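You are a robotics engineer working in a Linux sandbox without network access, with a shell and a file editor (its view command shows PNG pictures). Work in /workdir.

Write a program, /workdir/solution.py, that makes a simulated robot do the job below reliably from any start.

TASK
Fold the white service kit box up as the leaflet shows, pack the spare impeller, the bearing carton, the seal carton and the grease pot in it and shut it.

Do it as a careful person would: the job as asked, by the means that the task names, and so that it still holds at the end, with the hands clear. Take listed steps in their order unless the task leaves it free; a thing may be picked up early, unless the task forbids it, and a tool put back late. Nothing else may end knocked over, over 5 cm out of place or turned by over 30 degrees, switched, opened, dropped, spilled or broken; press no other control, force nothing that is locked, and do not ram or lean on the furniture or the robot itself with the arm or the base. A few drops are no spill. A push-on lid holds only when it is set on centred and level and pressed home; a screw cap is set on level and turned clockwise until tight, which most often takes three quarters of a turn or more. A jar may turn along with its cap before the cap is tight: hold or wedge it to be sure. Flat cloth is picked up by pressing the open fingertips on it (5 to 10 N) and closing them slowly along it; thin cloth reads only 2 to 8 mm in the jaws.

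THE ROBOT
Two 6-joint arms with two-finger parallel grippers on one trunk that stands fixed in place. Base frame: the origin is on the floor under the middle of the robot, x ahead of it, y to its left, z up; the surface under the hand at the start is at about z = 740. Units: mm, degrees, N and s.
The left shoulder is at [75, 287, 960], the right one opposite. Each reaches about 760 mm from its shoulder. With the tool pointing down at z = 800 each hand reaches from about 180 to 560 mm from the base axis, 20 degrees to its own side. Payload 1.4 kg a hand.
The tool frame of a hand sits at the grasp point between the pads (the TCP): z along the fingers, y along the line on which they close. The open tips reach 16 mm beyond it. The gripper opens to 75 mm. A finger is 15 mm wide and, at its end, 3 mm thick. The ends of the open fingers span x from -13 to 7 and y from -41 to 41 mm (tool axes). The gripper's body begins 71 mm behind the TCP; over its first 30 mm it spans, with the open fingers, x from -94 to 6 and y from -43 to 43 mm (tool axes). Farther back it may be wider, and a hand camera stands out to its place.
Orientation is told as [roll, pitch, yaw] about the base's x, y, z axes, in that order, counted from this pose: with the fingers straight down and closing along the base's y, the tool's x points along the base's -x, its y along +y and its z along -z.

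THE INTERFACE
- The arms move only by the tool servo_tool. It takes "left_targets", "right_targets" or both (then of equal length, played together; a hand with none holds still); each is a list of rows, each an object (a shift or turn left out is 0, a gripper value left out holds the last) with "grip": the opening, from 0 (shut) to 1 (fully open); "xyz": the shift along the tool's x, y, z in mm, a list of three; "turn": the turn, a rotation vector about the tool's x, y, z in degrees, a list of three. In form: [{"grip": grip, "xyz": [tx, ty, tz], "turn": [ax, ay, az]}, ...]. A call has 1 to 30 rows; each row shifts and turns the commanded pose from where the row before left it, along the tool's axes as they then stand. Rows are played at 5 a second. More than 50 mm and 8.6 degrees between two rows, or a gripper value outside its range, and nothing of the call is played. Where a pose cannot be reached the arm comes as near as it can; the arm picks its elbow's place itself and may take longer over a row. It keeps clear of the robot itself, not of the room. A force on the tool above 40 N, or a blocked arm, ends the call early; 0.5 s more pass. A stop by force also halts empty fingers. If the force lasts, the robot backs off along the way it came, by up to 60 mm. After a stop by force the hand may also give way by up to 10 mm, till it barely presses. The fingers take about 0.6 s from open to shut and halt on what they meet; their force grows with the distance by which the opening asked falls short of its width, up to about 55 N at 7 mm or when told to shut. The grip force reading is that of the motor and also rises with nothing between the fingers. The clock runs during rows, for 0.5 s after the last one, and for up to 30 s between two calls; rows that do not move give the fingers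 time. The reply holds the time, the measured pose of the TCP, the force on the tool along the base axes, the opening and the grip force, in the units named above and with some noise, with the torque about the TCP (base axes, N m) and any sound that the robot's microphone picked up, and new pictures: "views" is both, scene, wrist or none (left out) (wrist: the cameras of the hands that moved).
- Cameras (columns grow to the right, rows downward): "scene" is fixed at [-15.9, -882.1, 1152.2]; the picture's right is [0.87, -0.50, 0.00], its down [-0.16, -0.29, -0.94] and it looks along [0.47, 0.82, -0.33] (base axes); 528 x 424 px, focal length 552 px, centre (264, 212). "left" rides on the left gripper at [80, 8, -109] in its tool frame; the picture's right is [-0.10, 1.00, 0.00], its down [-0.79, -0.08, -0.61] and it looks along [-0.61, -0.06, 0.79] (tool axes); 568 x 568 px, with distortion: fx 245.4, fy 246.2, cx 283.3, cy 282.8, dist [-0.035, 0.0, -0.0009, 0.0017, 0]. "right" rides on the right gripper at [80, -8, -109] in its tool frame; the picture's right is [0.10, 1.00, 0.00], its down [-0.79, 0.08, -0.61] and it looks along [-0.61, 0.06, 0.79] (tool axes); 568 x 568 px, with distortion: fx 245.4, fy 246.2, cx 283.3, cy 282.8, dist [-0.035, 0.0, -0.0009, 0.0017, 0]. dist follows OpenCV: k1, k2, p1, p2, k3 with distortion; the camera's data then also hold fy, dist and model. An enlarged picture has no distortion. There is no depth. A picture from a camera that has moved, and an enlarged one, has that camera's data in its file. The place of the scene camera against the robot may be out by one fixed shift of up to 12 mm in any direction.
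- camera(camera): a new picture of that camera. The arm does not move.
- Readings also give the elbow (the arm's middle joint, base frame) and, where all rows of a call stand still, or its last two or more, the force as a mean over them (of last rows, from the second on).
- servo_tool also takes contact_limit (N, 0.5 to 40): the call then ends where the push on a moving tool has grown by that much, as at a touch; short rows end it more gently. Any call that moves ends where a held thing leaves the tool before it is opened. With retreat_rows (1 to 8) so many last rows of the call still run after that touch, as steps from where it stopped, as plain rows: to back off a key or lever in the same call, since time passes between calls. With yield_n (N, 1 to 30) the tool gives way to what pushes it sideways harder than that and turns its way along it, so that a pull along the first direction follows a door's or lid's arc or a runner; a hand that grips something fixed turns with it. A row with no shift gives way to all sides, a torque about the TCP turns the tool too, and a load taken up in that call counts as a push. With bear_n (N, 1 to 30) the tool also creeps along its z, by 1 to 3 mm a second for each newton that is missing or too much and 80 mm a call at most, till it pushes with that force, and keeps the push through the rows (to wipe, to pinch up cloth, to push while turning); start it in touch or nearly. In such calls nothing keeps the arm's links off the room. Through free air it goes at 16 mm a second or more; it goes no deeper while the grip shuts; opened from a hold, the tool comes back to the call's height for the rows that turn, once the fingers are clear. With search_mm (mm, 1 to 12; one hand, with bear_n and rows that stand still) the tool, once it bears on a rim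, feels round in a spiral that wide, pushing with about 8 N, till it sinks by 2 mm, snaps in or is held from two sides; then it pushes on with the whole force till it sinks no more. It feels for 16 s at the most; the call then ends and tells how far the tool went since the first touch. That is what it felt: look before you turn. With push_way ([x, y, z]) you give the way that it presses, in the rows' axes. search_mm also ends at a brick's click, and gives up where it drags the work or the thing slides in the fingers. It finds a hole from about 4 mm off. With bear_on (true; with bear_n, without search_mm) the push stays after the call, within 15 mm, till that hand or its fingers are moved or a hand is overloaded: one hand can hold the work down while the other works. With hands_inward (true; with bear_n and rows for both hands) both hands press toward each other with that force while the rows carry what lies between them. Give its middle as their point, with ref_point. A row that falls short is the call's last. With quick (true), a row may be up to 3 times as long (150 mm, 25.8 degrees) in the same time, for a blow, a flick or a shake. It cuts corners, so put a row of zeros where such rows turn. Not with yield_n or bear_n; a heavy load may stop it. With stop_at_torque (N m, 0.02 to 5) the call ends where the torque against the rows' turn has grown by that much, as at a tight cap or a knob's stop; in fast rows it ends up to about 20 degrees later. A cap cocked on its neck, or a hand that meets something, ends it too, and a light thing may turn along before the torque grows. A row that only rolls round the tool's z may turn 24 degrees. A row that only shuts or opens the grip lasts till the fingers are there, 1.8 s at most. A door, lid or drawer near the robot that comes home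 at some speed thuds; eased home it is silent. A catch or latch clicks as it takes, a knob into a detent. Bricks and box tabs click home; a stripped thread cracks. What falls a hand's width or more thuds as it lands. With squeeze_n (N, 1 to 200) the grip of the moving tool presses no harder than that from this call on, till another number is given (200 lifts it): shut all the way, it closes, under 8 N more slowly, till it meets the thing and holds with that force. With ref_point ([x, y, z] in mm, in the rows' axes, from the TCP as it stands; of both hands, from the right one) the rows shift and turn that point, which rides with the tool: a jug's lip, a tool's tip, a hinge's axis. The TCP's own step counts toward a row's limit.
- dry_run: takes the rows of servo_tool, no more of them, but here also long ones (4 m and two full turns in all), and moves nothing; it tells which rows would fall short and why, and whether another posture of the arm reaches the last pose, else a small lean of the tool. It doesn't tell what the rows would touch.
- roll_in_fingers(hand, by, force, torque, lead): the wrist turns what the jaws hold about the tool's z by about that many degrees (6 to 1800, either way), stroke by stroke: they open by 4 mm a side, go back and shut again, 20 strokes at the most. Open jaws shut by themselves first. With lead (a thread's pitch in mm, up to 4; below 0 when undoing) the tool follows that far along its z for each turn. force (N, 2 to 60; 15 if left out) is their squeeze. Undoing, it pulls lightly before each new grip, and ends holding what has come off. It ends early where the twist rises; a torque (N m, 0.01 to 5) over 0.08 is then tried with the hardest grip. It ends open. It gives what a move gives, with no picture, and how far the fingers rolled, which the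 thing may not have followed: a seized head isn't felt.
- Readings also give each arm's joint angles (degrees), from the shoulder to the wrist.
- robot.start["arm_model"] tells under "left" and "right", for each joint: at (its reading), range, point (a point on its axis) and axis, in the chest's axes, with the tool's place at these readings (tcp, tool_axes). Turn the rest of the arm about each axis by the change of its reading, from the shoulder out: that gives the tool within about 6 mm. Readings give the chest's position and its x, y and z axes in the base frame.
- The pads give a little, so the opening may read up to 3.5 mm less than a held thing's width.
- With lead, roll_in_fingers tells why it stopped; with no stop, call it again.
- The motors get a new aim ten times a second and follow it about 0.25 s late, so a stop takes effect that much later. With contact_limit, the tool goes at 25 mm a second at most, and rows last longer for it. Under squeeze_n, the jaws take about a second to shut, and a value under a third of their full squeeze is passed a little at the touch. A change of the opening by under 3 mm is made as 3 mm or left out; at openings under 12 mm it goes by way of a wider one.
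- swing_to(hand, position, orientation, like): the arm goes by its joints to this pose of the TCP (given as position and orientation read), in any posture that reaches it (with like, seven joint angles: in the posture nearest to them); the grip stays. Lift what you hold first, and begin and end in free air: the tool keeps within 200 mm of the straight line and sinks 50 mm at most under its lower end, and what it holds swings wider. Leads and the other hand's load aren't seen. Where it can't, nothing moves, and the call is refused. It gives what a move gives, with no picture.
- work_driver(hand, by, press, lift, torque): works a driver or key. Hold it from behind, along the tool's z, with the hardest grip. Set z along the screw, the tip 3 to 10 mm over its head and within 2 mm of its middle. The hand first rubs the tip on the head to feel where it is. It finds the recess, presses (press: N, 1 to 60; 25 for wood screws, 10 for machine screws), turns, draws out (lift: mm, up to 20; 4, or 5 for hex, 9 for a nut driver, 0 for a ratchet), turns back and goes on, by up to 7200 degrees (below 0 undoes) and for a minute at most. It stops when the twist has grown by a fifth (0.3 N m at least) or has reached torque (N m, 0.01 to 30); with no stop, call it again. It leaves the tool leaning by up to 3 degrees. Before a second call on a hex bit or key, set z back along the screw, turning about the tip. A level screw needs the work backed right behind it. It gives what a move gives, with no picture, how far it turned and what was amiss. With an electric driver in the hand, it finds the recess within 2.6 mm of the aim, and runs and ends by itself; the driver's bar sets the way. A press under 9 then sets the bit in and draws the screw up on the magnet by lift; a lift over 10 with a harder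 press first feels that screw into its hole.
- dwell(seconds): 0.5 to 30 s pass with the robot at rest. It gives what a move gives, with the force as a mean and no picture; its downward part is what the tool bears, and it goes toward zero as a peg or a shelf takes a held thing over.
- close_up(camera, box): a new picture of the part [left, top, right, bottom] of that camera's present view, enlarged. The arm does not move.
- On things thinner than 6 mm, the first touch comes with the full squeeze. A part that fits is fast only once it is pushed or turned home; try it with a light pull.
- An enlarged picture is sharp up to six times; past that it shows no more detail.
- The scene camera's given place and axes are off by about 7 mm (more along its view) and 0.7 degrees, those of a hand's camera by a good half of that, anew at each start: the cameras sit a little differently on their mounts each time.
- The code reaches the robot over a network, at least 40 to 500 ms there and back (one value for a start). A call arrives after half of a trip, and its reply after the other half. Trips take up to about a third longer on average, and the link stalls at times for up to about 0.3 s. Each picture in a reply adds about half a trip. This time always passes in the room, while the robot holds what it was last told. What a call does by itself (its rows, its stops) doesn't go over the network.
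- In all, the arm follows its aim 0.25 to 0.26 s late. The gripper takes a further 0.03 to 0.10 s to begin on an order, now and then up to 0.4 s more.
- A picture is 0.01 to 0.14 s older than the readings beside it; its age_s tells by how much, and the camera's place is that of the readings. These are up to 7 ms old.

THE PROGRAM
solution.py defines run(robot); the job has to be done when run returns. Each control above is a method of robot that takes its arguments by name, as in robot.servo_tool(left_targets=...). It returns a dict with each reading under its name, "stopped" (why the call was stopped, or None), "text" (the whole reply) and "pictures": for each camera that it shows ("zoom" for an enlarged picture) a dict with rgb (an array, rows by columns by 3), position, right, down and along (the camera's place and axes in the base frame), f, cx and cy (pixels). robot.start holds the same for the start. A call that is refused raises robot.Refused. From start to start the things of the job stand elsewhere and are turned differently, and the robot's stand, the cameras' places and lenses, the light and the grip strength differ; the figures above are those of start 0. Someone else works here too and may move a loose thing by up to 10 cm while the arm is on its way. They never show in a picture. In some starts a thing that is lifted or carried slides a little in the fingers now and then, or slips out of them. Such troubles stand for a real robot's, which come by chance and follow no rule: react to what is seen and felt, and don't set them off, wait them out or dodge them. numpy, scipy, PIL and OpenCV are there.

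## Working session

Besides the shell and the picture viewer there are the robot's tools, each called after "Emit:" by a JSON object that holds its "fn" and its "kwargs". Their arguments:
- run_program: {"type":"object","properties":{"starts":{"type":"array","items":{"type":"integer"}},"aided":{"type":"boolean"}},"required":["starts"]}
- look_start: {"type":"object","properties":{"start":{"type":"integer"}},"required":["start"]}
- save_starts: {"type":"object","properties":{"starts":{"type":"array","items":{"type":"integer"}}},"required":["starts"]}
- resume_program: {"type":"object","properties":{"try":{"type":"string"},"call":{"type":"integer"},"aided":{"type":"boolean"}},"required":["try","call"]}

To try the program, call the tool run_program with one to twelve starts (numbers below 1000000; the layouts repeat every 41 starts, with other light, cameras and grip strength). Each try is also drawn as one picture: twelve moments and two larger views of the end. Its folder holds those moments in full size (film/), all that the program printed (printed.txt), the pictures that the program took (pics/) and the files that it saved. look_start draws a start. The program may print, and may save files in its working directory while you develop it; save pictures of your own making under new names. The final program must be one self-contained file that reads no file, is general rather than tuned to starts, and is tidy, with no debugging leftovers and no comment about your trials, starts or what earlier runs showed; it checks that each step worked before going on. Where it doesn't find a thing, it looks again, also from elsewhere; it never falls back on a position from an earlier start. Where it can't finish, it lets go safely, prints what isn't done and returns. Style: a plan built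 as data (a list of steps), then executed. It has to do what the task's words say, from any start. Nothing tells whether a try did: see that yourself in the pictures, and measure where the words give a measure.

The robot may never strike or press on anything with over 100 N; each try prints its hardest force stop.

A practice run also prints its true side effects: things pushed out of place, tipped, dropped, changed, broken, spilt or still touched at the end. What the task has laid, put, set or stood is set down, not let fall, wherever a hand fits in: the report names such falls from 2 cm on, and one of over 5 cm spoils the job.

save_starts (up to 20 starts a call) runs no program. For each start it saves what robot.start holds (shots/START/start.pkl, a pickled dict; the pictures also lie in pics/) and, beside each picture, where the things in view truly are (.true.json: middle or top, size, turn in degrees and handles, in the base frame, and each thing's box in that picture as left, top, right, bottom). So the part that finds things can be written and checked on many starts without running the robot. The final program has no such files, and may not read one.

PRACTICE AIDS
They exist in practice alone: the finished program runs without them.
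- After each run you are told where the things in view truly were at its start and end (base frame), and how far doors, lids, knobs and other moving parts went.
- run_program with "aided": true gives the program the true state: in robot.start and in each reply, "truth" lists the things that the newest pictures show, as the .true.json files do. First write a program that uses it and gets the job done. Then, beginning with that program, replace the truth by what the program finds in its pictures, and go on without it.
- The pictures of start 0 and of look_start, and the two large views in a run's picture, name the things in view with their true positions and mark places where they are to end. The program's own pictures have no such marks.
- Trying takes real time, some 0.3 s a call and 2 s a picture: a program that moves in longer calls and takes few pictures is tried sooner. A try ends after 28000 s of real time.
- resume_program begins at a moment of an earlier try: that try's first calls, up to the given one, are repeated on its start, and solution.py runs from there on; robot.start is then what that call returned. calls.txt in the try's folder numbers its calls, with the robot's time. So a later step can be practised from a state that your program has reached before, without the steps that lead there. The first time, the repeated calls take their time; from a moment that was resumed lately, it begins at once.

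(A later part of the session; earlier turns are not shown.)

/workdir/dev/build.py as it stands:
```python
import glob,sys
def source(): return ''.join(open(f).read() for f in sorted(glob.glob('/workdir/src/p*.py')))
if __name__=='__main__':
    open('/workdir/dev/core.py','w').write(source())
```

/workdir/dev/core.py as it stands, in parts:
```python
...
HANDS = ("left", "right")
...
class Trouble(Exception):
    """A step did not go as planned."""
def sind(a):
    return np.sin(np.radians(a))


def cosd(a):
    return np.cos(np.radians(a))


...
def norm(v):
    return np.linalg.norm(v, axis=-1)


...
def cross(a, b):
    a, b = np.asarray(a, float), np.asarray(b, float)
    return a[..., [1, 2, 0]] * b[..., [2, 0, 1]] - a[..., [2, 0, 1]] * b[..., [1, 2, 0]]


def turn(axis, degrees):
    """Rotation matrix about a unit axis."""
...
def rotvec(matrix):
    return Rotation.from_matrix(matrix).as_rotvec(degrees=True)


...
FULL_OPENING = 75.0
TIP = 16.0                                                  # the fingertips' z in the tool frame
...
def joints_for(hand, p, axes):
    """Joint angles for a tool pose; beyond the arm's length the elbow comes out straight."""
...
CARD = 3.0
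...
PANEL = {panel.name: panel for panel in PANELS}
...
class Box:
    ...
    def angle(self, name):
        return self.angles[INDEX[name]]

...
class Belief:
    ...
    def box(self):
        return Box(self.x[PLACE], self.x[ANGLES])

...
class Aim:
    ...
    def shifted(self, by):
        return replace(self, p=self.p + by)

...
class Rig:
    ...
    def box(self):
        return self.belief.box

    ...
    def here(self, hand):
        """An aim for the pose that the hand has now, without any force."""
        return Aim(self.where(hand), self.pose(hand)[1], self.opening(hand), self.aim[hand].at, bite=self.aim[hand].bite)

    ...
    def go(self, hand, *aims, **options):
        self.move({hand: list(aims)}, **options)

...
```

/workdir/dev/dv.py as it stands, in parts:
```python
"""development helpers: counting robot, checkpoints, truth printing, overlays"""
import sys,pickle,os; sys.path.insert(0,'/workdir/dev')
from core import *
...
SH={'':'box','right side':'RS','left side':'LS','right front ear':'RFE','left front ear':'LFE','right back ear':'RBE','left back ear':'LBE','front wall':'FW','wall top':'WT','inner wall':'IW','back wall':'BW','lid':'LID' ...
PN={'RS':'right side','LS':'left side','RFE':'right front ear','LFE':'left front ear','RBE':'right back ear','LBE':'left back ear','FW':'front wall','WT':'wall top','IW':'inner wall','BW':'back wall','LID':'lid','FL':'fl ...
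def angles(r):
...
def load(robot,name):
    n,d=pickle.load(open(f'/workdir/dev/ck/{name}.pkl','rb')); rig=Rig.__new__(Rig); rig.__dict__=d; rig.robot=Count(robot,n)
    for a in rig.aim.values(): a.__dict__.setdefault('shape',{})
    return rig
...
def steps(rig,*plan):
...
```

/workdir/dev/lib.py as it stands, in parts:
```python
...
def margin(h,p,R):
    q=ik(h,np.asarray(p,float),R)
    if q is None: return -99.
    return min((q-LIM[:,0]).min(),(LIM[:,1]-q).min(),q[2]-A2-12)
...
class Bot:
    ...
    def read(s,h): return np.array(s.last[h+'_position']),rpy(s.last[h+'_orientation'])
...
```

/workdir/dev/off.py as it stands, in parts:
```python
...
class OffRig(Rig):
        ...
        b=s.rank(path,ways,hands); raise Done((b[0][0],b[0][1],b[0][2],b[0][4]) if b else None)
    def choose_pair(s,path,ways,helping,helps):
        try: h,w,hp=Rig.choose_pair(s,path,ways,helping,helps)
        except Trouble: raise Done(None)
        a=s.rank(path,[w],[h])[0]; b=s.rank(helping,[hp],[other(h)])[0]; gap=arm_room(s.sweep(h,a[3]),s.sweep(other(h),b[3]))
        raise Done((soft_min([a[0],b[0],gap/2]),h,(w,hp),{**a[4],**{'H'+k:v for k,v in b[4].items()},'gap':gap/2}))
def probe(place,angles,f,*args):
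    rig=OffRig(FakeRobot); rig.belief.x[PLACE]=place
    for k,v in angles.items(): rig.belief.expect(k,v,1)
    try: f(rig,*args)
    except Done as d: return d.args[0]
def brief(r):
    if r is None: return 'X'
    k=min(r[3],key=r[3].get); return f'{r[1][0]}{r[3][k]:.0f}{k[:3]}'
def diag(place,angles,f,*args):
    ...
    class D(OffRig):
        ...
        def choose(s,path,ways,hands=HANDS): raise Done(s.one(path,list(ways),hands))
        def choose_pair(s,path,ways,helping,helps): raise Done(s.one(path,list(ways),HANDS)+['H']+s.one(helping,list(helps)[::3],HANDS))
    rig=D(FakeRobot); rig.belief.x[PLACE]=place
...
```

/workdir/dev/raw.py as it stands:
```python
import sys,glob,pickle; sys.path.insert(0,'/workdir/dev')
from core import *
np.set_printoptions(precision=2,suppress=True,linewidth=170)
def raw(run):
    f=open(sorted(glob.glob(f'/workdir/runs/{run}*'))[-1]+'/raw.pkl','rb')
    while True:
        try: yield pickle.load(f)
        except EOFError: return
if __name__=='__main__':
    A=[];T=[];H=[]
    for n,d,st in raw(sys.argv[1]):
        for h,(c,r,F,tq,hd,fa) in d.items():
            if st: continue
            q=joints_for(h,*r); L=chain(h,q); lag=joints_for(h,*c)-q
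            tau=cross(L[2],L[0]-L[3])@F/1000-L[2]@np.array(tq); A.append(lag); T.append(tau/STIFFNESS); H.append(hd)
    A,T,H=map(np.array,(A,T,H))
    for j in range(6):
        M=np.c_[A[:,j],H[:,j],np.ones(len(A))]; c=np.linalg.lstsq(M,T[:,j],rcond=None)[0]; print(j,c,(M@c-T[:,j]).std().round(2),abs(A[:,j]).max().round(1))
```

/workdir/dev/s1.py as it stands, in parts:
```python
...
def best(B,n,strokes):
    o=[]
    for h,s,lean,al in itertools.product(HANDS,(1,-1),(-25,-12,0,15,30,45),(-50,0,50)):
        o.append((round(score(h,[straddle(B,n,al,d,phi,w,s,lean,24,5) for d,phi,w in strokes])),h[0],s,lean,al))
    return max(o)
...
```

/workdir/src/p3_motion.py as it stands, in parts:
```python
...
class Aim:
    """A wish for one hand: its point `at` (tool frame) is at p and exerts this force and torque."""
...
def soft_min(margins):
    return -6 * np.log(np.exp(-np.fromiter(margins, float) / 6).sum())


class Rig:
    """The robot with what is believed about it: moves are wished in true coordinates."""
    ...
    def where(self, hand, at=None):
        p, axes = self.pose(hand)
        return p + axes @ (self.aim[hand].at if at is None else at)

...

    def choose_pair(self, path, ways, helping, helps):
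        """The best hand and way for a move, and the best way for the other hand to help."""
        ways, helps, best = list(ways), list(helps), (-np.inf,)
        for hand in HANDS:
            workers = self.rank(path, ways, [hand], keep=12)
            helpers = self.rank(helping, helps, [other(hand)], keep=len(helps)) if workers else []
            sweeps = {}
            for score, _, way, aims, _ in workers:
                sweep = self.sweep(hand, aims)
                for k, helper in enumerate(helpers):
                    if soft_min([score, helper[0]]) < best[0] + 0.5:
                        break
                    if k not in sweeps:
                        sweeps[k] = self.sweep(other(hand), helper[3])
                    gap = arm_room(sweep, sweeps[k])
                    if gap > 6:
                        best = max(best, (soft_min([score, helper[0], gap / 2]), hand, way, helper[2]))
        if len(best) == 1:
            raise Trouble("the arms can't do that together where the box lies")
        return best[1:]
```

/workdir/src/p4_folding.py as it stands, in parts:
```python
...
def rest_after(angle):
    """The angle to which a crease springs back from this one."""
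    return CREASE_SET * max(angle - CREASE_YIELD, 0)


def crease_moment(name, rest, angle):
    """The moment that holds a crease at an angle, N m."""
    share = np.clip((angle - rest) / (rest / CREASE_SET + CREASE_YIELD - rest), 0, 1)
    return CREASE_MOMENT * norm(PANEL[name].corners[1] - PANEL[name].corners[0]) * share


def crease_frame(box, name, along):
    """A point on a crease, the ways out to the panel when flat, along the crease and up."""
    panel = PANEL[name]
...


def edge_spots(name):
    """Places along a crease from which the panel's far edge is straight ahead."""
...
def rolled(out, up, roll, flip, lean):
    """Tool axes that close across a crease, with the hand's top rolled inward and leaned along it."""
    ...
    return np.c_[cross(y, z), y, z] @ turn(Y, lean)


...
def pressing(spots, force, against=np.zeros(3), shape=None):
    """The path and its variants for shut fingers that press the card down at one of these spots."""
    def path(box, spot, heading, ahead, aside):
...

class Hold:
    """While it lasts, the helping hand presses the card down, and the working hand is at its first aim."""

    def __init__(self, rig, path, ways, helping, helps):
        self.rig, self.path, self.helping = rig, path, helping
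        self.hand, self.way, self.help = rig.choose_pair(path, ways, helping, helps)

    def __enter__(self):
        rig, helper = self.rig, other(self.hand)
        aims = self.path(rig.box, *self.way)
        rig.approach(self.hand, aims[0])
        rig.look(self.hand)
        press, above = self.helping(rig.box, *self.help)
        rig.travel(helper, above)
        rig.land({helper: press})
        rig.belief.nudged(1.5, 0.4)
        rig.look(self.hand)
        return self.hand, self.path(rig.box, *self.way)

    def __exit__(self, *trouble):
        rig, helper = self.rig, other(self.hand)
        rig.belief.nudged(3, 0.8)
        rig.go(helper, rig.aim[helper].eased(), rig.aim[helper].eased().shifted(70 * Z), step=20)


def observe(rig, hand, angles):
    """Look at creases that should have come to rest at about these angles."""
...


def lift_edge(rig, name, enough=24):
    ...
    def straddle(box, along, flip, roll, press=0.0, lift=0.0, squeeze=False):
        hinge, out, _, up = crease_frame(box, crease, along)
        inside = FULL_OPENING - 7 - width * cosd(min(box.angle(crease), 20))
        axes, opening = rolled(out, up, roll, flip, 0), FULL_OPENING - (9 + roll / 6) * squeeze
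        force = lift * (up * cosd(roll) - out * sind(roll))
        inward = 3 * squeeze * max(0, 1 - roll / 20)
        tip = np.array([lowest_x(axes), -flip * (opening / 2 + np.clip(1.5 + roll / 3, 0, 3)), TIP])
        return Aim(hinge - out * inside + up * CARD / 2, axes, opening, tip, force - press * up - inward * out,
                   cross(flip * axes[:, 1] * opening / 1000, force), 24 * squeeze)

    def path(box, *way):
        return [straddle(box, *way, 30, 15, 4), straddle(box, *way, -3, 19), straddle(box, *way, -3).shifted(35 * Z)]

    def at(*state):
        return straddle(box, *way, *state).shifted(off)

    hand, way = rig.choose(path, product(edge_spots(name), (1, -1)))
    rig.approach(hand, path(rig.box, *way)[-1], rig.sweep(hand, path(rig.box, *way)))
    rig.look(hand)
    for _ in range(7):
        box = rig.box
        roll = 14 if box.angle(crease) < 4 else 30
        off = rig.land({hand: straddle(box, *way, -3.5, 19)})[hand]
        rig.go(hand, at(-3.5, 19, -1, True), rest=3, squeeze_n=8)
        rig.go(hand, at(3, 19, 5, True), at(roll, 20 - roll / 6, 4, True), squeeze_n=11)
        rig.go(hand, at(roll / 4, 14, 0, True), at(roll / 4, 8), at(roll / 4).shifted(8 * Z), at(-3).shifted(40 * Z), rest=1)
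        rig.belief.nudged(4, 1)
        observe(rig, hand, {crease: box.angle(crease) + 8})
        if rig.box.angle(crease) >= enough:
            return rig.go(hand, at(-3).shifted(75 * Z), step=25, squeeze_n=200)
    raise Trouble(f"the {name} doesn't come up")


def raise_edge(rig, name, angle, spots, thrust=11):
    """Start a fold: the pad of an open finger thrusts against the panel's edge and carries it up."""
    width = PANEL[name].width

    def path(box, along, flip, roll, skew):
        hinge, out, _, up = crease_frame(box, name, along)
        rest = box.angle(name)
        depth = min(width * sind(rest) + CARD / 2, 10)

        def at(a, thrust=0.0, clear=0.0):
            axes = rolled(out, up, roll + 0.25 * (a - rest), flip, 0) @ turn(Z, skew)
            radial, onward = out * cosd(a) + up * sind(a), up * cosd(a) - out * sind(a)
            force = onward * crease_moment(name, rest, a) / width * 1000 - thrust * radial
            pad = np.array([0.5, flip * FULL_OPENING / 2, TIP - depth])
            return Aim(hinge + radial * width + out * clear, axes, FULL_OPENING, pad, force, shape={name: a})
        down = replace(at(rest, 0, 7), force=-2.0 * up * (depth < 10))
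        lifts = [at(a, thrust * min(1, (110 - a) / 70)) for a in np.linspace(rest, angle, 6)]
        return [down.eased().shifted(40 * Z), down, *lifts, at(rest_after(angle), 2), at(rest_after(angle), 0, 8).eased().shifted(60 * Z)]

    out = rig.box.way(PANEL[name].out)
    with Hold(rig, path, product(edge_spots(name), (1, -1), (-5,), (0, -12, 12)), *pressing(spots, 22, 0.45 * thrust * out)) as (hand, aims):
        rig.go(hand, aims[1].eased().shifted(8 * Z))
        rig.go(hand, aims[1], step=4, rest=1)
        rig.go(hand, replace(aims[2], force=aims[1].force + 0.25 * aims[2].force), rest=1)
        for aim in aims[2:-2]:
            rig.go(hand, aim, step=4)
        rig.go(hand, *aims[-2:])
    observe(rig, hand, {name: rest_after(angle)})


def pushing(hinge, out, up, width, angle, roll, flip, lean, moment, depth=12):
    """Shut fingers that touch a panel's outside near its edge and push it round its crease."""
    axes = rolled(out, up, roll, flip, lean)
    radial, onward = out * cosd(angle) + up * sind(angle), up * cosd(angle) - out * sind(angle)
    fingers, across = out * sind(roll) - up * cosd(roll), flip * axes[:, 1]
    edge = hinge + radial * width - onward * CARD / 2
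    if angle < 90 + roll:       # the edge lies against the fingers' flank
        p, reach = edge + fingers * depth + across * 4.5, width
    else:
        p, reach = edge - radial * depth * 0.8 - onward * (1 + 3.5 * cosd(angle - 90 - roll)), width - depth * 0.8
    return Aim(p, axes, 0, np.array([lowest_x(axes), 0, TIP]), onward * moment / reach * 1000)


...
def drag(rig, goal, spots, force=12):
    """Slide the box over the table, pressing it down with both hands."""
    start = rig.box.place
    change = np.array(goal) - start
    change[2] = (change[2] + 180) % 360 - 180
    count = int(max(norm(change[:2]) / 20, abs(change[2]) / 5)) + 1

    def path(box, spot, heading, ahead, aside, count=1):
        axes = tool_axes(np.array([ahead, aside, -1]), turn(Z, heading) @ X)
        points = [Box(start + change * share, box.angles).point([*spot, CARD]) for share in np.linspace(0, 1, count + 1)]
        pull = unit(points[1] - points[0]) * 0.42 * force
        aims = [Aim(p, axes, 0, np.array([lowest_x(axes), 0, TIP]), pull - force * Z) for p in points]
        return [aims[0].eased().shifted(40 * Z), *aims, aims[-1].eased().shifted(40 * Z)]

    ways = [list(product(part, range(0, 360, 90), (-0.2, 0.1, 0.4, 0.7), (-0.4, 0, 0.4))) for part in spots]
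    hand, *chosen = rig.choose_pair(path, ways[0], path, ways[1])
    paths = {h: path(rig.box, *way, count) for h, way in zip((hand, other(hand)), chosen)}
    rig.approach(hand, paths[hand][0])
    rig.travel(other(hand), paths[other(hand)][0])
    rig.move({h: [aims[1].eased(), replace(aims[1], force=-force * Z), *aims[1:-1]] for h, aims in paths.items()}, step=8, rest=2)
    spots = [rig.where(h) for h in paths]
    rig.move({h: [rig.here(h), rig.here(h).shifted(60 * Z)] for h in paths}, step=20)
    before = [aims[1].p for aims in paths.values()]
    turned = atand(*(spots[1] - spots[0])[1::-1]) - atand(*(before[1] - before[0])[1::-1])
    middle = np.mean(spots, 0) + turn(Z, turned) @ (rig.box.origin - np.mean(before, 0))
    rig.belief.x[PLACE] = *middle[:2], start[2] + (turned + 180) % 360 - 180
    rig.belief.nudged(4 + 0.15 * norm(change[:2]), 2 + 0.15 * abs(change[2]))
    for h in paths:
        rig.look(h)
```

Emit:
{"fn": "resume_program", "kwargs": {"try": "027_start0", "call": 48, "aided": true}}

```text
start 0: the program ran to its end; ended at 185 s after 44 calls; force stops 0; side effects: none; picture: runs/032_start0/film.png
truly, at the start (base frame, mm): white service kit box middle [428.0, 18.0, 741.0], turned -175.0 degrees; spare impeller middle [639.0, 179.0, 749.0], turned 109.0 degrees; white service kit box inside top [428.0, 16.0, 743.0], turned -175.0 degrees; bearing carton middle [424.0, 270.0, 748.0], turned -92.0 degrees; seal carton middle [508.0, -498.0, 749.0], turned -111.0 degrees; grease pot middle [302.0, -366.0, 749.0], turned -155.0 degrees; white service kit box right lid wing middle [334.0, -213.0, 741.0], turned to 0.0 degrees (shut 90.0, open 0.0); white service kit box lid middle [446.0, -201.0, 741.0], turned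 to 0.0 degrees (shut 90.0, open 0.0); white service kit box lid flap middle [454.0, -303.0, 741.0], turned to 0.0 degrees (shut 90.0, open 0.0); white service kit box right back ear middle [315.0, -104.0, 741.0], turned to 0.0 degrees (shut 90.0, open 0.0); white service kit box right front ear middle [297.0, 120.0, 741.0], turned to -0.0 degrees (shut 90.0, open 0.0); white service kit box back wall middle [437.0, -94.0, 741.0], turned to -0.0 degrees (shut 90.0, open 0.0); white service kit box right side middle [306.0, 8.0, 741.0], turned to 0.0 degrees (shut 90.0, open 0.0); white service kit box left lid wing middle [557.0, -195.0, 741.0], turned to 0.0 degrees (shut 90.0, open 0.0); white service kit box front wall middle [419.0, 130.0, 741.0], turned to -0.0 degrees (shut 90.0, open 0.0); white service kit box wall top middle [416.0, 158.0, 741.0], turned to -0.0 degrees (shut 90.0, open 0.0)
truly, at the end (base frame, mm): white service kit box middle [383.0, 15.0, 741.0], turned -160.0 degrees; spare impeller middle [639.0, 179.0, 749.0], turned 109.0 degrees; white service kit box inside top [383.0, 13.0, 743.0], turned -160.0 degrees; bearing carton middle [424.0, 270.0, 748.0], turned -92.0 degrees; seal carton middle [508.0, -498.0, 749.0], turned -111.0 degrees; grease pot middle [302.0, -366.0, 749.0], turned -155.0 degrees; white service kit box right side middle [269.0, -27.0, 747.0], turned to 13.2 degrees (shut 90.0, open 0.0); white service kit box front wall middle [344.0, 120.0, 742.0], turned to 0.0 degrees (shut 90.0, open 0.0); white service kit box right back ear middle [307.0, -132.0, 747.0], turned to 0.1 degrees (shut 90.0, open 0.0); white service kit box wall top middle [334.0, 147.0, 742.0], turned to 0.5 degrees (shut 90.0, open 0.0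); white service kit box left front ear middle [458.0, 162.0, 744.0], turned to 0.0 degrees (shut 90.0, open 0.0); white service kit box inner wall middle [324.0, 174.0, 742.0], turned to -0.0 degrees (shut 90.0, open 0.0); white service kit box left side middle [497.0, 57.0, 744.0], turned to 4.6 degrees (shut 90.0, open 0.0); white service kit box back wall middle [421.0, -91.0, 742.0], turned to 0.0 degrees (shut 90.0, open 0.0); white service kit box right front ear middle [230.0, 78.0, 747.0], turned to 0.1 degrees (shut 90.0, open 0.0); white service kit box right lid wing middle [355.0, -233.0, 742.0], turned to 0.3 degrees (shut 90.0, open 0.0)
truly, parts that move: white service kit box right lid wing turns from 90 (shut) to 0 (open) degrees: 0 at the start, 0 to 0.3 on the way, 0.3 at the end; white service kit box lid turns from 90 (shut) to 0 (open) degrees: 0 at the start, -0.3 to 0.1 on the way, -0 at the end; white service kit box lid flap turns from 90 (shut) to 0 (open) degrees: 0 at the start, 0 to 0.2 on the way, 0.2 at the end; white service kit box right back ear turns from 90 (shut) to 0 (open) degrees: 0 at the start, 0 to 0.1 on the way, 0.1 at the end; white service kit box right front ear turns from 90 (shut) to 0 (open) degrees: -0 at the start, -0 to 0.1 on the way, 0.1 at the end; white service kit box back wall turns from 90 (shut) to 0 (open) degrees: -0 at the start, -0.1 to 0.3 on the way, 0 at the end; white service kit box right side turns from 90 (shut) to 0 (open) degrees: 0 at the start, 0 to 39 on the way, 13.2 at the end; white service kit box left lid wing turns from 90 (shut) to 0 (open) degrees: 0 at the start, 0 to 0.3 on the way, 0.3 at the end
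t145 raise_edge left side LS=5/5 d(1,1,-0.2)@373,17,-165
t184 raise_edge right side RS=13/13 d(-1,1,-0.3)@383,15,-160
CK lifted 032_start0 call 92 t 184.1
```

```bash
cd /workdir; dev/lg | cut -c1-150
```

```text
  pair ('left', ((-49.79999999999804), -1, -5, 12), ((0, 60), 135, 0.4, 0.6))
54 land r@5,59,9 e5,-1,-4 r0,-1,0 F0,0,0 w0/38
55 land r@5,57,4 e5,-3,1 r-1,-1,0 F-1,-2,-7 w0/38 box398,19,741,-179,0
56 land r@6,55,5 e2,-1,0 r-1,0,0 F-3,1,-20 w0/37
58 raise_edg l@-155,-50,8 e-1,-1,-1 r0,0,0 F0,-1,-2 w74/0
59 raise_edg l@-154,-51,-1 e1,-2,-3 r-1,0,0 F1,1,-7 w74/0
60 raise_edg l@-149,-53,-1 e-2,-4,-3 r0,0,1 F5,-1,0 w75/1
61 raise_edg l@-147,-56,0 e0,-6,-2 r-1,0,1 F12,1,0 w75/2 box395,19,741,-178,0
62 raise_edg l@-131,-66,7 e14,-17,-7 r-2,-4,1 F13,2,1 w75/2 box385,17,741,-173,0 LS=8
63 raise_edg l@-123,-74,8 e19,-24,-17 r-3,-5,1 F13,3,1 w75/2 box380,17,741,-170,0
64 raise_edg l@-113,-80,9 e21,-31,-27 r-5,-6,2 F12,3,1 w75/2 box374,17,741,-167,0
65 raise_edg l@-106,-85,12 e19,-35,-32 r-6,-5,3 F11,2,2 w75/2 box371,17,741,-165,0 LS=12
66 raise_edg l@-102,-84,20 e12,-34,-29 r-6,-4,3 F9,2,3 w75/2 LS=22
67 raise_edg l@-144,-42,92 e3,7,3 r2,-1,-1 F0,1,1 w74/0 LS=5
68 __exit__ r@3,53,77 e-3,-5,3 r-1,1,0 F-1,0,0 w0/38 box373,17,741,-165,0
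  pair ('right', ((-49.79999999999804), 1, -5, 12), ((-35, -60), 180, -0.2, -0.6))
75 land l@-33,-61,12 e2,-1,-1 r0,0,0 F-1,1,-1 w0/42
76 land l@-35,-60,2 e0,0,-1 r1,0,0 F-1,0,-2 w0/42
77 land l@-33,-60,2 e1,1,1 r1,0,0 F6,1,-26 w0/42
79 raise_edg r@156,49,8 e2,-1,-1 r0,0,0 F0,0,-1 w75/0
80 raise_edg r@157,47,2 e2,-2,0 r0,0,0 F1,0,-6 w75/0
81 raise_edg r@150,49,2 e2,-1,0 r1,-1,0 F-4,0,-2 w75/0
82 raise_edg r@151,53,2 e4,3,0 r1,-1,1 F-12,-2,0 w75/0
83 raise_edg r@144,62,12 e-2,12,-2 r3,1,1 F-12,-5,2 w75/0 box378,16,741,-162,0 RS=12
84 raise_edg r@136,69,18 e-5,19,-7 r4,2,1 F-13,-5,2 w75/0 box382,15,741,-160,0 RS=18
85 raise_edg r@133,69,26 e-2,19,-10 r4,1,1 F-13,-4,0 w75/0 RS=27
86 raise_edg r@126,67,35 e1,18,-9 r4,0,1 F-9,-4,-2 w75/0 RS=39
87 raise_edg r@59,37,32 e-55,-13,-17 r-3,12,2 F-3,-1,1 w75/0 RS=13
88 raise_edg r@142,53,89 e-4,3,0 r1,1,0 F0,-1,1 w75/0
89 __exit__ l@-39,-56,77 e-4,4,5 r2,0,0 F0,1,0 w0/42
```

```bash
cd /workdir
python3 - <<'E'
s=open('src/p4_folding.py').read()
s=s.replace("inward = 3 * squeeze * max(0, 1 - roll / 20)","inward = 6 * squeeze * np.clip(1.3 - roll / 30, 0, 1)")
s=s.replace("24 * squeeze)","26 * squeeze)")
s=s.replace("straddle(box, *way, 30, 15, 4), straddle(box, *way, -3, 19)","straddle(box, *way, 28, 19, 4, True), straddle(box, *way, -3, 20, 0, True)")
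s=s.replace("roll = 14 if box.angle(crease) < 4 else 30","roll = 20 if box.angle(crease) < 4 else 28")
s=s.replace("straddle(box, *way, -3.5, 19)})","straddle(box, *way, -3.5, 20)})")
s=s.replace('''        rig.go(hand, at(-3.5, 19, -1, True), rest=3, squeeze_n=8)
        rig.go(hand, at(3, 19, 5, True), at(roll, 20 - roll / 6, 4, True), squeeze_n=11)
''','''        rig.go(hand, at(-3.5, 20, -1, True), rest=3, squeeze_n=7)
        rig.go(hand, at(-3.5, 20, -1, True), rest=3, squeeze_n=13)
        rig.go(hand, at(3, 20, 5, True), swing=1.5)
        for a in np.linspace(3, roll, 4)[1:]:
            rig.go(hand, at(a, 20, 4.5, True), swing=0.8)
''')
s=s.replace("    for _ in range(7):","    for _ in range(3):")
s=s.replace('''    raise Trouble(f"the {name} doesn't come up")''','''    rig.go(hand, at(-3).shifted(75 * Z), step=25, squeeze_n=200)''')
open('src/p4_folding.py','w').write(s)
E
python3 dev/build.py
cat > solution.py <<'E'
import sys; sys.path.insert(0,'/workdir/dev')
from dv import *
def run(robot):
    rig=load(robot,'canon')
    for n in ('left side','right side','right wing','left wing','flap'):
        if not steps(rig,(lift_edge,n)):
            for h in HANDS: rig.go(h,replace(rig.here(h),opening=75,bite=0).shifted(60*Z))
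E
cat > dev/lp <<'E'
#!/bin/bash
# compact P log
/workdir/dev/lg $1 | grep -v " land " | sed -E 's/^[0-9]+ [a-z_]+ //; s/ r-?[0-9]+,-?[0-9]+,-?[0-9]+//; s/[lr]@[-0-9,]+ e[-0-9,]+ //' | tr '\n' '|' | sed 's/|  /\n/g'
E
chmod +x dev/lp
```

```text
(no output)
```

Emit:
{"fn": "resume_program", "kwargs": {"try": "027_start0", "call": 48, "aided": true}}

```text
start 0: the program crashed; ended at 200 s after 46 calls; force stops 0; side effects: sk box is still touched; picture: runs/033_start0/film.png
truly, at the start (base frame, mm): white service kit box middle [428.0, 18.0, 741.0], turned -175.0 degrees; spare impeller middle [639.0, 179.0, 749.0], turned 109.0 degrees; white service kit box inside top [428.0, 16.0, 743.0], turned -175.0 degrees; bearing carton middle [424.0, 270.0, 748.0], turned -92.0 degrees; seal carton middle [508.0, -498.0, 749.0], turned -111.0 degrees; grease pot middle [302.0, -366.0, 749.0], turned -155.0 degrees; white service kit box right lid wing middle [334.0, -213.0, 741.0], turned to 0.0 degrees (shut 90.0, open 0.0); white service kit box lid middle [446.0, -201.0, 741.0], turned to 0.0 degrees (shut 90.0, open 0.0); white service kit box lid flap middle [454.0, -303.0, 741.0], turned to 0.0 degrees (shut 90.0, open 0.0); white service kit box right back ear middle [315.0, -104.0, 741.0], turned to 0.0 degrees (shut 90.0, open 0.0); white service kit box right front ear middle [297.0, 120.0, 741.0], turned to -0.0 degrees (shut 90.0, open 0.0); white service kit box back wall middle [437.0, -94.0, 741.0], turned to -0.0 degrees (shut 90.0, open 0.0); white service kit box right side middle [306.0, 8.0, 741.0], turned to 0.0 degrees (shut 90.0, open 0.0); white service kit box left lid wing middle [557.0, -195.0, 741.0], turned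 to 0.0 degrees (shut 90.0, open 0.0); white service kit box front wall middle [419.0, 130.0, 741.0], turned to -0.0 degrees (shut 90.0, open 0.0); white service kit box wall top middle [416.0, 158.0, 741.0], turned to -0.0 degrees (shut 90.0, open 0.0)
truly, at the end (base frame, mm): white service kit box middle [371.0, 16.0, 741.0], turned 180.0 degrees; spare impeller middle [639.0, 179.0, 749.0], turned 109.0 degrees; white service kit box inside top [371.0, 14.0, 743.0], turned 180.0 degrees; bearing carton middle [424.0, 270.0, 748.0], turned -92.0 degrees; seal carton middle [508.0, -498.0, 749.0], turned -111.0 degrees; grease pot middle [302.0, -366.0, 749.0], turned -155.0 degrees; white service kit box right side middle [249.0, 17.0, 742.0], turned to 0.2 degrees (shut 90.0, open 0.0); white service kit box right back ear middle [249.0, -95.0, 742.0], turned to 0.4 degrees (shut 90.0, open 0.0); white service kit box back wall middle [371.0, -96.0, 742.0], turned to 0.0 degrees (shut 90.0, open 0.0); white service kit box right front ear middle [250.0, 129.0, 742.0], turned to 0.4 degrees (shut 90.0, open 0.0); white service kit box right lid wing middle [259.0, -206.0, 742.0], turned to 0.3 degrees (shut 90.0, open 0.0); white service kit box front wall middle [372.0, 128.0, 742.0], turned to 0.2 degrees (shut 90.0, open 0.0); white service kit box lid middle [370.0, -203.0, 742.0], turned to -0.0 degrees (shut 90.0, open 0.0); white service kit box wall top middle [372.0, 157.0, 742.0], turned to 0.3 degrees (shut 90.0, open 0.0); white service kit box left side middle [493.0, 16.0, 748.0], turned to 14.9 degrees (shut 90.0, open 0.0); white service kit box left back ear middle [492.0, -96.0, 748.0], turned to 0.1 degrees (shut 90.0, open 0.0)
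truly, parts that move: white service kit box right lid wing turns from 90 (shut) to 0 (open) degrees: 0 at the start, 0 to 0.3 on the way, 0.3 at the end; white service kit box lid turns from 90 (shut) to 0 (open) degrees: 0 at the start, -0.2 to 0.1 on the way, -0 at the end; white service kit box lid flap turns from 90 (shut) to 0 (open) degrees: 0 at the start, 0 to 0.2 on the way, 0.2 at the end; white service kit box right back ear turns from 90 (shut) to 0 (open) degrees: 0 at the start, 0 to 0.4 on the way, 0.4 at the end; white service kit box right front ear turns from 90 (shut) to 0 (open) degrees: -0 at the start, -0 to 0.4 on the way, 0.4 at the end; white service kit box back wall turns from 90 (shut) to 0 (open) degrees: -0 at the start, -0.1 to 0.2 on the way, 0 at the end; white service kit box right side turns from 90 (shut) to 0 (open) degrees: 0 at the start, -0.1 to 0.2 on the way, 0.2 at the end; white service kit box left lid wing turns from 90 (shut) to 0 (open) degrees: 0 at the start, 0 to 0.3 on the way, 0.2 at the end
ODD 73 stopped in row 11 (right hand): the arm was blocked (hand on something outside); the commanded pose is now the measured one []
TROUBLE lift_edge ['left side'] stopped in row 11 (right hand): the arm was blocked (hand on something outside); the commanded pose is now the measured one
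ODD 94 None ["right hand out of reach, approached as far as the arm can: row 5 (row 5: the arm would meet the robot's body; short by 6.0 mm and 1.0 degrees)"]
TROUBLE lift_edge ['right side'] a move fell short
Traceback (most recent call last):
  File "solution.py", line 7, in run
    for h in HANDS: rig.go(h,replace(rig.here(h),opening=75,bite=0).shifted(60*Z))
                    ~~~~~~^^^^^^^^^^^^^^^^^^^^^^^^^^^^^^^^^^^^^^^^^^^^^^^^^^^^^^^^
  File "/workdir/dev/core.py", line 794, in go
    self.move({hand: list(aims)}, **options)
    ~~~~~~~~~^^^^^^^^^^^^^^^^^^^^^^^^^^^^^^^
  File "/workdir/dev/core.py", line 758, in move
    poses[hand] += [(*self.command_for(hand, a), max(a.opening - a.bite, 0)) for a in between]
                      ~~~~~~~~~~~~~~~~^^^^^^^^^
  File "/workdir/dev/core.py", line 740, in command_for
    raise Trouble(f"the {hand} arm can't reach {aim.p.round()}")
core.Trouble: the left arm can't reach [ 291.  404. 1032.]
```

```bash
cd /workdir; dev/lp
```

```text
  choose ('right', ((49.799999999998064), 1))|F7,-1,-18 w62/20|F7,-2,-18 w62/11|F6,0,-14 w61/10 box388,17,741,-180,0 LS=5|F7,1,-15 w61/10 box384,17,741,-180,0 LS=11|F6,0,-14 w60/10 LS=17|F6,1,-16 w60/10 LS=24|F-4,-2,-1 w75/0 box380,17,741,-179,0 LS=5|F8,0,-19 w61/18|F5,0,-18 w59/13|F6,1,-14 w58/9 box374,18,741,-180,0 LS=11|F7,1,-14 w48/13 box366,18,741,180,0 LS=18|F6,1,-13 w48/12 LS=26|F-1,0,-5 w47/8 box364,17,741,-180,0 LS=34|F-1,0,1 w74/0|F1,0,1 w74/0 box360,17,741,-180,0 LS=15
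choose ('right', ((-49.79999999999804), 1))|F-6,0,-22 w62/4|F-4,-1,-21 w52/7|F-6,-1,-15 w40/0|F-6,-2,-14 w40/0|F-6,-2,-13 w36/0|F-5,-2,-13 w36/0|F1,2,0 w74/0 box371,16,741,180,0|
```

```bash
cd /workdir
python3 - <<'E'
s=open('src/p4_folding.py').read()
a=s.index('def raise_edge'); b=s.index('def pushing')
s=s[:a]+'''def raise_edge(rig, name, angle, tip=None, thrust=10):
    """Start a fold: the pad of an open finger thrusts against the edge of `tip` and carries it up."""
    tip = tip or name
    width = (PANEL[tip].hinge - PANEL[name].hinge) @ PANEL[name].out + PANEL[tip].width

    def touch(box, along, flip, skew, a, onward=0.0, thrust=0.0, lead=0.0):
        hinge, out, _, up = crease_frame(box, name, along)
        axes = rolled(out, up, 0.2 * a - 5, flip, 0) @ turn(Z, skew)
        pad = np.array([0.5, flip * FULL_OPENING / 2, TIP - min(width * sind(box.angle(name)) + CARD / 2, 10)])
        force = onward * (up * cosd(a) - out * sind(a)) - thrust * (out * cosd(a) + up * sind(a))
        return Aim(hinge + width * (out * cosd(a + lead) + up * sind(a + lead)), axes, FULL_OPENING, pad, force, shape={name: a})

    def path(box, *way):
        rest = box.angle(name)
        beside = touch(box, *way, rest).shifted(7 * box.way(PANEL[name].out, PANEL[name].parent))
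        return [beside.shifted(40 * Z), beside, *[touch(box, *way, a, need, thrust) for a in (rest, angle)]]

    need = crease_moment(name, 0, 90) / width * 1000
    out = rig.box.way(PANEL[name].out)
    with Hold(rig, path, product(edge_spots(tip), (1, -1), (0, -12, 12)), *pressing(behind(name), 22, 0.35 * thrust * out)) as hold:
        hand, way, box = hold.hand, hold.way, rig.box
        rest, beside = box.angle(name), path(box, *way)[1]
        rig.go(hand, beside.shifted(8 * Z))
        rig.go(hand, replace(beside, force=-1.5 * Z), step=4, rest=1)
        rig.go(hand, touch(box, *way, rest, -1.5, 2), rest=1)
        rig.go(hand, touch(box, *way, rest, -1, thrust))
        low, a, extra = rig.where(hand)[2] - width * sind(rest), rest, 0.0
        for _ in range(25):
            aim = touch(box, *way, a, need + extra, thrust * min(1, (110 - a) / 80), 300 / width)
            rig.go(hand, aim, step=3)
            before, a = a, np.degrees(np.arcsin(np.clip((rig.where(hand)[2] - low) / width, 0, 1)))
            extra += 0.6 * (a - before < 120 / width)
            if a > angle or (touch(box, *way, a).p - rig.where(hand)) @ out > 25:
                break
        rig.go(hand, rig.here(hand).shifted(5 * out), path(box, *way)[0].shifted(30 * Z))
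    observe(rig, hand, {name: rest_after(a)})


def behind(name):
    """Places on a panel's parent that lie behind its crease."""
    panel, parent = PANEL[name], PANEL[PANEL[name].parent]
    spots = [panel.hinge - panel.out * back + panel.axis * along for back in (50, 90, 130) for along in range(-60, 61, 30)]
    return [tuple(spot[:2]) for spot in spots if (spot @ parent.normals.T < (parent.corners * parent.normals).sum(1) - 14).all()]


'''+s[b:]
s=s.replace('''        return self.hand, self.path(rig.box, *self.way)
''','''        return self
''')
s=s.replace('''        self.hand, self.way, self.help = rig.choose_pair(path, ways, helping, helps)''','''        self.hand, self.way, self.help = rig.choose_pair(path, ways, helping, helps, twist)''')
s=s.replace('''class Hold:''','''def twist(work, hold):
    """A margin against the box turning on the table between a push and the hand that holds it."""
    return min(25 * (1 - abs(cross(aim.p - hold[0].p, aim.force)[2]) / (28 * -hold[0].force[2])) for aim in work)


class Hold:''')
s=s.replace("as (hand, aims):\n","as hold:\n        hand, aims = hold.hand, path(rig.box, *hold.way)\n")
s=s.replace("rig.choose_pair(path, ways[0], path, ways[1])","rig.choose_pair(path, ways[0], path, ways[1], lambda *_: 99)")
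open('src/p4_folding.py','w').write(s)
s=open('src/p3_motion.py').read()
s=s.replace("def choose_pair(self, path, ways, helping, helps):","def choose_pair(self, path, ways, helping, helps, margin):")
s=s.replace('''                    if k not in sweeps:''','''                    joint = margin(aims, helper[3])
                    if joint <= 0 or soft_min([score, helper[0], joint]) < best[0] + 0.5:
                        continue
                    if k not in sweeps:''').replace("soft_min([score, helper[0], gap / 2])","soft_min([score, helper[0], joint, gap / 2])")
open('src/p3_motion.py','w').write(s)
s=open('dev/off.py').read()
s=s.replace("def choose_pair(s,path,ways,helping,helps):\n        try: h,w,hp=Rig.choose_pair(s,path,ways,helping,helps)","def choose_pair(s,path,ways,helping,helps,m):\n        try: h,w,hp=Rig.choose_pair(s,path,ways,helping,helps,m)")
s=s.replace("'gap':gap/2}","'gap':gap/2,'twist':m(a[3],b[3])}").replace("def choose_pair(s,path,ways,helping,helps): raise","def choose_pair(s,path,ways,helping,helps,m): raise")
open('dev/off.py','w').write(s)
E
python3 dev/build.py; cat > dev/t11.py <<'E'
from off import *
from multiprocessing import Pool
OPS=[('left side',40),('right side',40),('left wing',40),('right wing',40),('flap',40),('front wall',40,'inner wall'),('back wall',20,'flap',6)]
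def f(pl): return pl,[brief(probe(pl,{},raise_edge,*o)) for o in OPS]
if __name__=='__main__':
  print([o[0] for o in OPS])
  for r in Pool(2).imap(f,[(x,y,180) for x in (360,385,410) for y in (20,100,180)]): print(r[0],*r[1])
E
cd dev; time python3 t11.py
```

```text
['left side', 'right side', 'left wing', 'right wing', 'flap', 'front wall', 'back wall']
(360, 20, 180) r5gap r4twi r3Hlo X r6Hlo l16Hlo r18Hlo
(360, 100, 180) l8loa l2Hlo r3gap X r9Hlo l11Hlo r21twi
(360, 180, 180) l4Hlo r3gap l4gap X r13Hlo l7Hlo r20Hlo
(385, 20, 180) l8loa l4twi r4twi X r6Hlo l14Hlo r17Hlo
(385, 100, 180) l8loa l1Hlo r7loa X r11Hlo l10Hlo r20Hlo
(385, 180, 180) l5Hlo X r8loa X r12Hlo l5Hlo r21twi
(410, 20, 180) l3lea l3Hlo r3Hlo X r5Hlo l13Hlo r16Hlo
(410, 100, 180) l3lea X r6Hlo X r9Hlo l9Hlo r18Hlo
(410, 180, 180) l3Hlo X r7loa X r14Hlo l4Hlo r20Hlo
real	1m32.579s
user	2m57.859s
sys	0m0.216s
```

```bash
cd /workdir; cat > dev/t12.py <<'E'
import sys; sys.path.insert(0,'/workdir/dev')
from raw import *
for run,lo,hi in (('033',69,73),('028',84,86)):
  for n,d,st in raw(run):
    if lo<=n<=hi:
        for h,(c,r,F,tq,hd,fa) in d.items(): print(run,n,(joints_for(h,*c)-joints_for(h,*r)).round(1),joints_for(h,*r).round(),fa.round(),bool(st))
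E
python3 dev/t12.py; grep -n "^7[0-4]" runs/033_start0/log.txt | cut -c1-140
```

```text
033 69 [ 1.5  6.7  4.1  6.2  1.7 -0.5] [ 29.  65.  56.  61.  91. 115.] [ -6.  -0. -21.] False
033 70 [ 1.5  3.9  4.4  5.3  2.7 -1.1] [ 30.  59.  68.  52.  93. 116.] [ -6.  -0. -15.] False
033 71 [ 1.5  4.1  4.5  8.4  1.2 -1.6] [ 31.  51.  83.  38.  97. 117.] [ -6.  -0. -16.] False
033 72 [ 1.3  4.1  4.6 10.1  0.4 -1.9] [ 33.  46.  95.  24. 101. 118.] [ -5.  -0. -16.] False
033 73 [ 1.5  4.3  5.2 12.  -0.5 -2. ] [ 35.  41. 105.  11. 106. 118.] [0. 0. 0.] True
028 84 [ 0.3  7.9  2.5 -2.2  4.6  1.2] [ 27.  75.  36.  71.  90. 114.] [  0.  -0. -18.] False
028 85 [ 0.4  4.9  3.1 -2.2  4.3  1. ] [ 27.  72.  41.  68.  90. 115.] [  0.  -0. -18.] False
028 86 [ 1.1  3.8  4.1 11.2 -0.6 -2.4] [ 34.  44. 101.   8. 108. 118.] [0. 0. 0.] True
19:70 lift_edge r@-74,47,3 e3,1,-1 r0,-1,0 F6,1,-14 w58/9 box374,18,741,-180,0 LS=11
20:71 lift_edge r@-70,49,1 e7,2,-3 r0,-1,0 F7,1,-14 w48/13 box366,18,741,180,0 LS=18
21:72 lift_edge r@-70,48,0 e7,1,-4 r0,-1,0 F6,1,-13 w48/12 LS=26
22:73 lift_edge r@-101,49,14 e0,0,0 r0,0,0 F-1,0,-5 w47/8 box364,17,741,-180,0 LS=34
23:74 run l@86,-384,256 e-1,0,0 r0,0,0 F-1,0,1 w74/0
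```

```bash
cd /workdir; cat > dev/t12.py <<'E'
import sys; sys.path.insert(0,'/workdir/dev')
from raw import *
A=[]
for run in ('028','029','030','031','032','033'):
  for n,d,st in raw(run):
    for h,(c,r,F,tq,hd,fa) in d.items():
        lag=joints_for(h,*c)-joints_for(h,*r); row=(run,n,h[0],lag.round(1),round(norm(c[0]-r[0])),round(norm(rotvec(c[1].T@r[1]))),(c[0]-r[0]).round())
        if st: print('STOP',*row,st[:60])
        else: A.append(row)
for j in range(6):
    print('J',j+1,*max(A,key=lambda r:r[3][j])); print('   ',*min(A,key=lambda r:r[3][j]))
print('tcp',*max(A,key=lambda r:r[4])); print('rot',*max(A,key=lambda r:r[5]))
E
python3 dev/t12.py; grep -n -i "block" -B1 -A1 runs/033_start0/calls.txt | cut -c1-300 | head
```

```text
STOP 028 86 r [ 1.1  3.8  4.1 11.2 -0.6 -2.4] 114 20 [-81. -41. -69.] stopped in row 9 (right hand): the arm was blocked (hand on 
STOP 029 93 r [-1.4  5.3  0.2 -5.2 -5.6 -2.9] 28 6 [ -4.   8. -26.] stopped in row 3 (right hand): the force on the tool passed 
STOP 033 73 r [ 1.5  4.3  5.2 12.  -0.5 -2. ] 127 22 [-93. -50. -70.] stopped in row 11 (right hand): the arm was blocked (hand on
J 1 032 63 l [ 3.4 -0.9  3.1 11.2 -4.6 -2.5] 76 15 [-75. -11.   9.]
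    032 82 r [ -2.   -0.8  -3.2 -13.3   7.4  -2.8] 90 19 [74. 41. 29.]
J 2 028 84 r [ 0.3  7.9  2.5 -2.2  4.6  1.2] 90 9 [-28. -27. -81.]
    029 97 r [ 0.8 -4.7 -3.3 -0.4  7.8 -0.5] 54 12 [45.  8. 29.]
J 3 028 79 r [ 0.4  6.1  6.3 -4.5  4.8  1.3] 92 9 [-28. -27. -83.]
    032 84 r [ -1.4  -0.5  -5.1 -12.2   2.2  -2.2] 91 18 [68. 56. 25.]
J 4 032 61 l [ 2.3  0.6  1.  15.1 -3.9 -2.9] 78 18 [-77.  -1.  10.]
    032 82 r [ -2.   -0.8  -3.2 -13.3   7.4  -2.8] 90 19 [74. 41. 29.]
J 5 032 56 r [-0.6  4.3  2.8  9.6 13.9 -1.5] 103 22 [-44. -69. -63.]
    029 92 r [ 0.2  3.6  3.8  0.9 -9.3  1.3] 61 13 [-56.  -7. -23.]
J 6 028 146 r [ 1.1  3.1 -0.2 -6.7 -4.   3.6] 38 7 [ 10.  23. -28.]
    028 65 r [ -1.    4.2   0.6 -10.    0.4  -3.9] 52 7 [ 22.   9. -46.]
tcp 033 61 r [ 1.3  4.6  4.6  8.8  1.5 -2.1] 109 19 [-79. -42. -62.]
rot 032 56 r [-0.6  4.3  2.8  9.6 13.9 -1.5] 103 22 [-44. -69. -63.]
```

```bash
cd /workdir; for r in 025 026; do grep -v "^truly" runs/${r}_start0/printed.txt | cut -c1-170 | tail -22; echo; done; grep -l -i blocked runs/*/printed.txt; sed -n 1,12p runs/026_start0/solution.py | cut -c1-200
```

```text
[ 410.4   24.8 -192.5] box=(411,22,742,168,0)
[ 385.    51.2 -190.4] box=(385,48,742,170,0)
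CK drag0 025_start0 call 41 t 84.3
ODD 53 stopped in row 3 (left hand): the arm was blocked (hand on something outside); the commanded pose is now the measured one []
last ok 31 161.85555912809536 [ 0.5 10.2  5.7 11.5 10.7 -2.8] [ -1.1  -2.1 -33.7] then 34
ODD 65 stopped in row 7 (left hand): the arm was blocked (hand on something outside); the commanded pose is now the measured one []
last ok 28 119.21704261687934 [ 0.1  9.4  5.2  3.6  2.7 -0.9] [  0.3  -0.7 -31.8] then 31

  File "<frozen runpy>", line 203, in _run_module_as_main
  File "<frozen runpy>", line 88, in _run_code
  File "solution.py", line 7, in run
    do(rig,lift_edge,n); do(rig,fold_over,n,134,BASE)
    ~~^^^^^^^^^^^^^^^^^
  File "/workdir/dev/dv.py", line 121, in do
    f(rig,*a,**k); cmp(rig,f.__name__+' '+(a[0] if a and isinstance(a[0],str) else ''))
    ~^^^^^^^^^^^^
  File "/workdir/dev/core.py", line 1056, in lift_edge
    rig.go(hand, at(-3).shifted(3 * Z), at(-3, 19))
    ~~~~~~^^^^^^^^^^^^^^^^^^^^^^^^^^^^^^^^^^^^^^^^^
  File "/workdir/dev/core.py", line 790, in go
    self.move({hand: list(aims)}, **options)
    ~~~~~~~~~^^^^^^^^^^^^^^^^^^^^^^^^^^^^^^^
  File "/workdir/dev/core.py", line 760, in move
    self.play({hand: path + path[-1:] * rest for hand, path in poses.items()}, rows_per_call, **options)
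    ~~~~~~~~~^^^^^^^^^^^^^^^^^^^^^^^^^^^^^^^^^^^^^^^^^^^^^^^^^^^^^^^^^^^^^^^^^^^^^^^^^^^^^^^^^^^^^^^^^^^
  File "/workdir/dev/core.py", line 787, in play
    raise Trouble(self.reply["stopped"] or "a move fell short")
core.Trouble: stopped in row 4 (left hand): the force on the tool passed its limit at 40 N (the readings are from after the stop); the commanded pose is now the measured 

runs/012_start0/printed.txt
runs/016_start0/printed.txt
runs/022_start0/printed.txt
runs/025_start0/printed.txt
runs/027_start0/printed.txt
runs/028_start0/printed.txt
runs/033_start0/printed.txt
import sys; sys.path.insert(0,'/workdir/dev')
from dv import *
def run(robot):
    rig=load(robot,'drag0')
    do(rig,drag,(398,35,180),DRAG)
    for n in ('right side','left side'):
        do(rig,lift_edge,n); do(rig,fold_over,n,134,BASE)
    save(rig,'sides')
    for n in ('right front ear','left front ear','right back ear','left back ear'): do(rig,twist_ear,n,EARH)
    save(rig,'ears')
```

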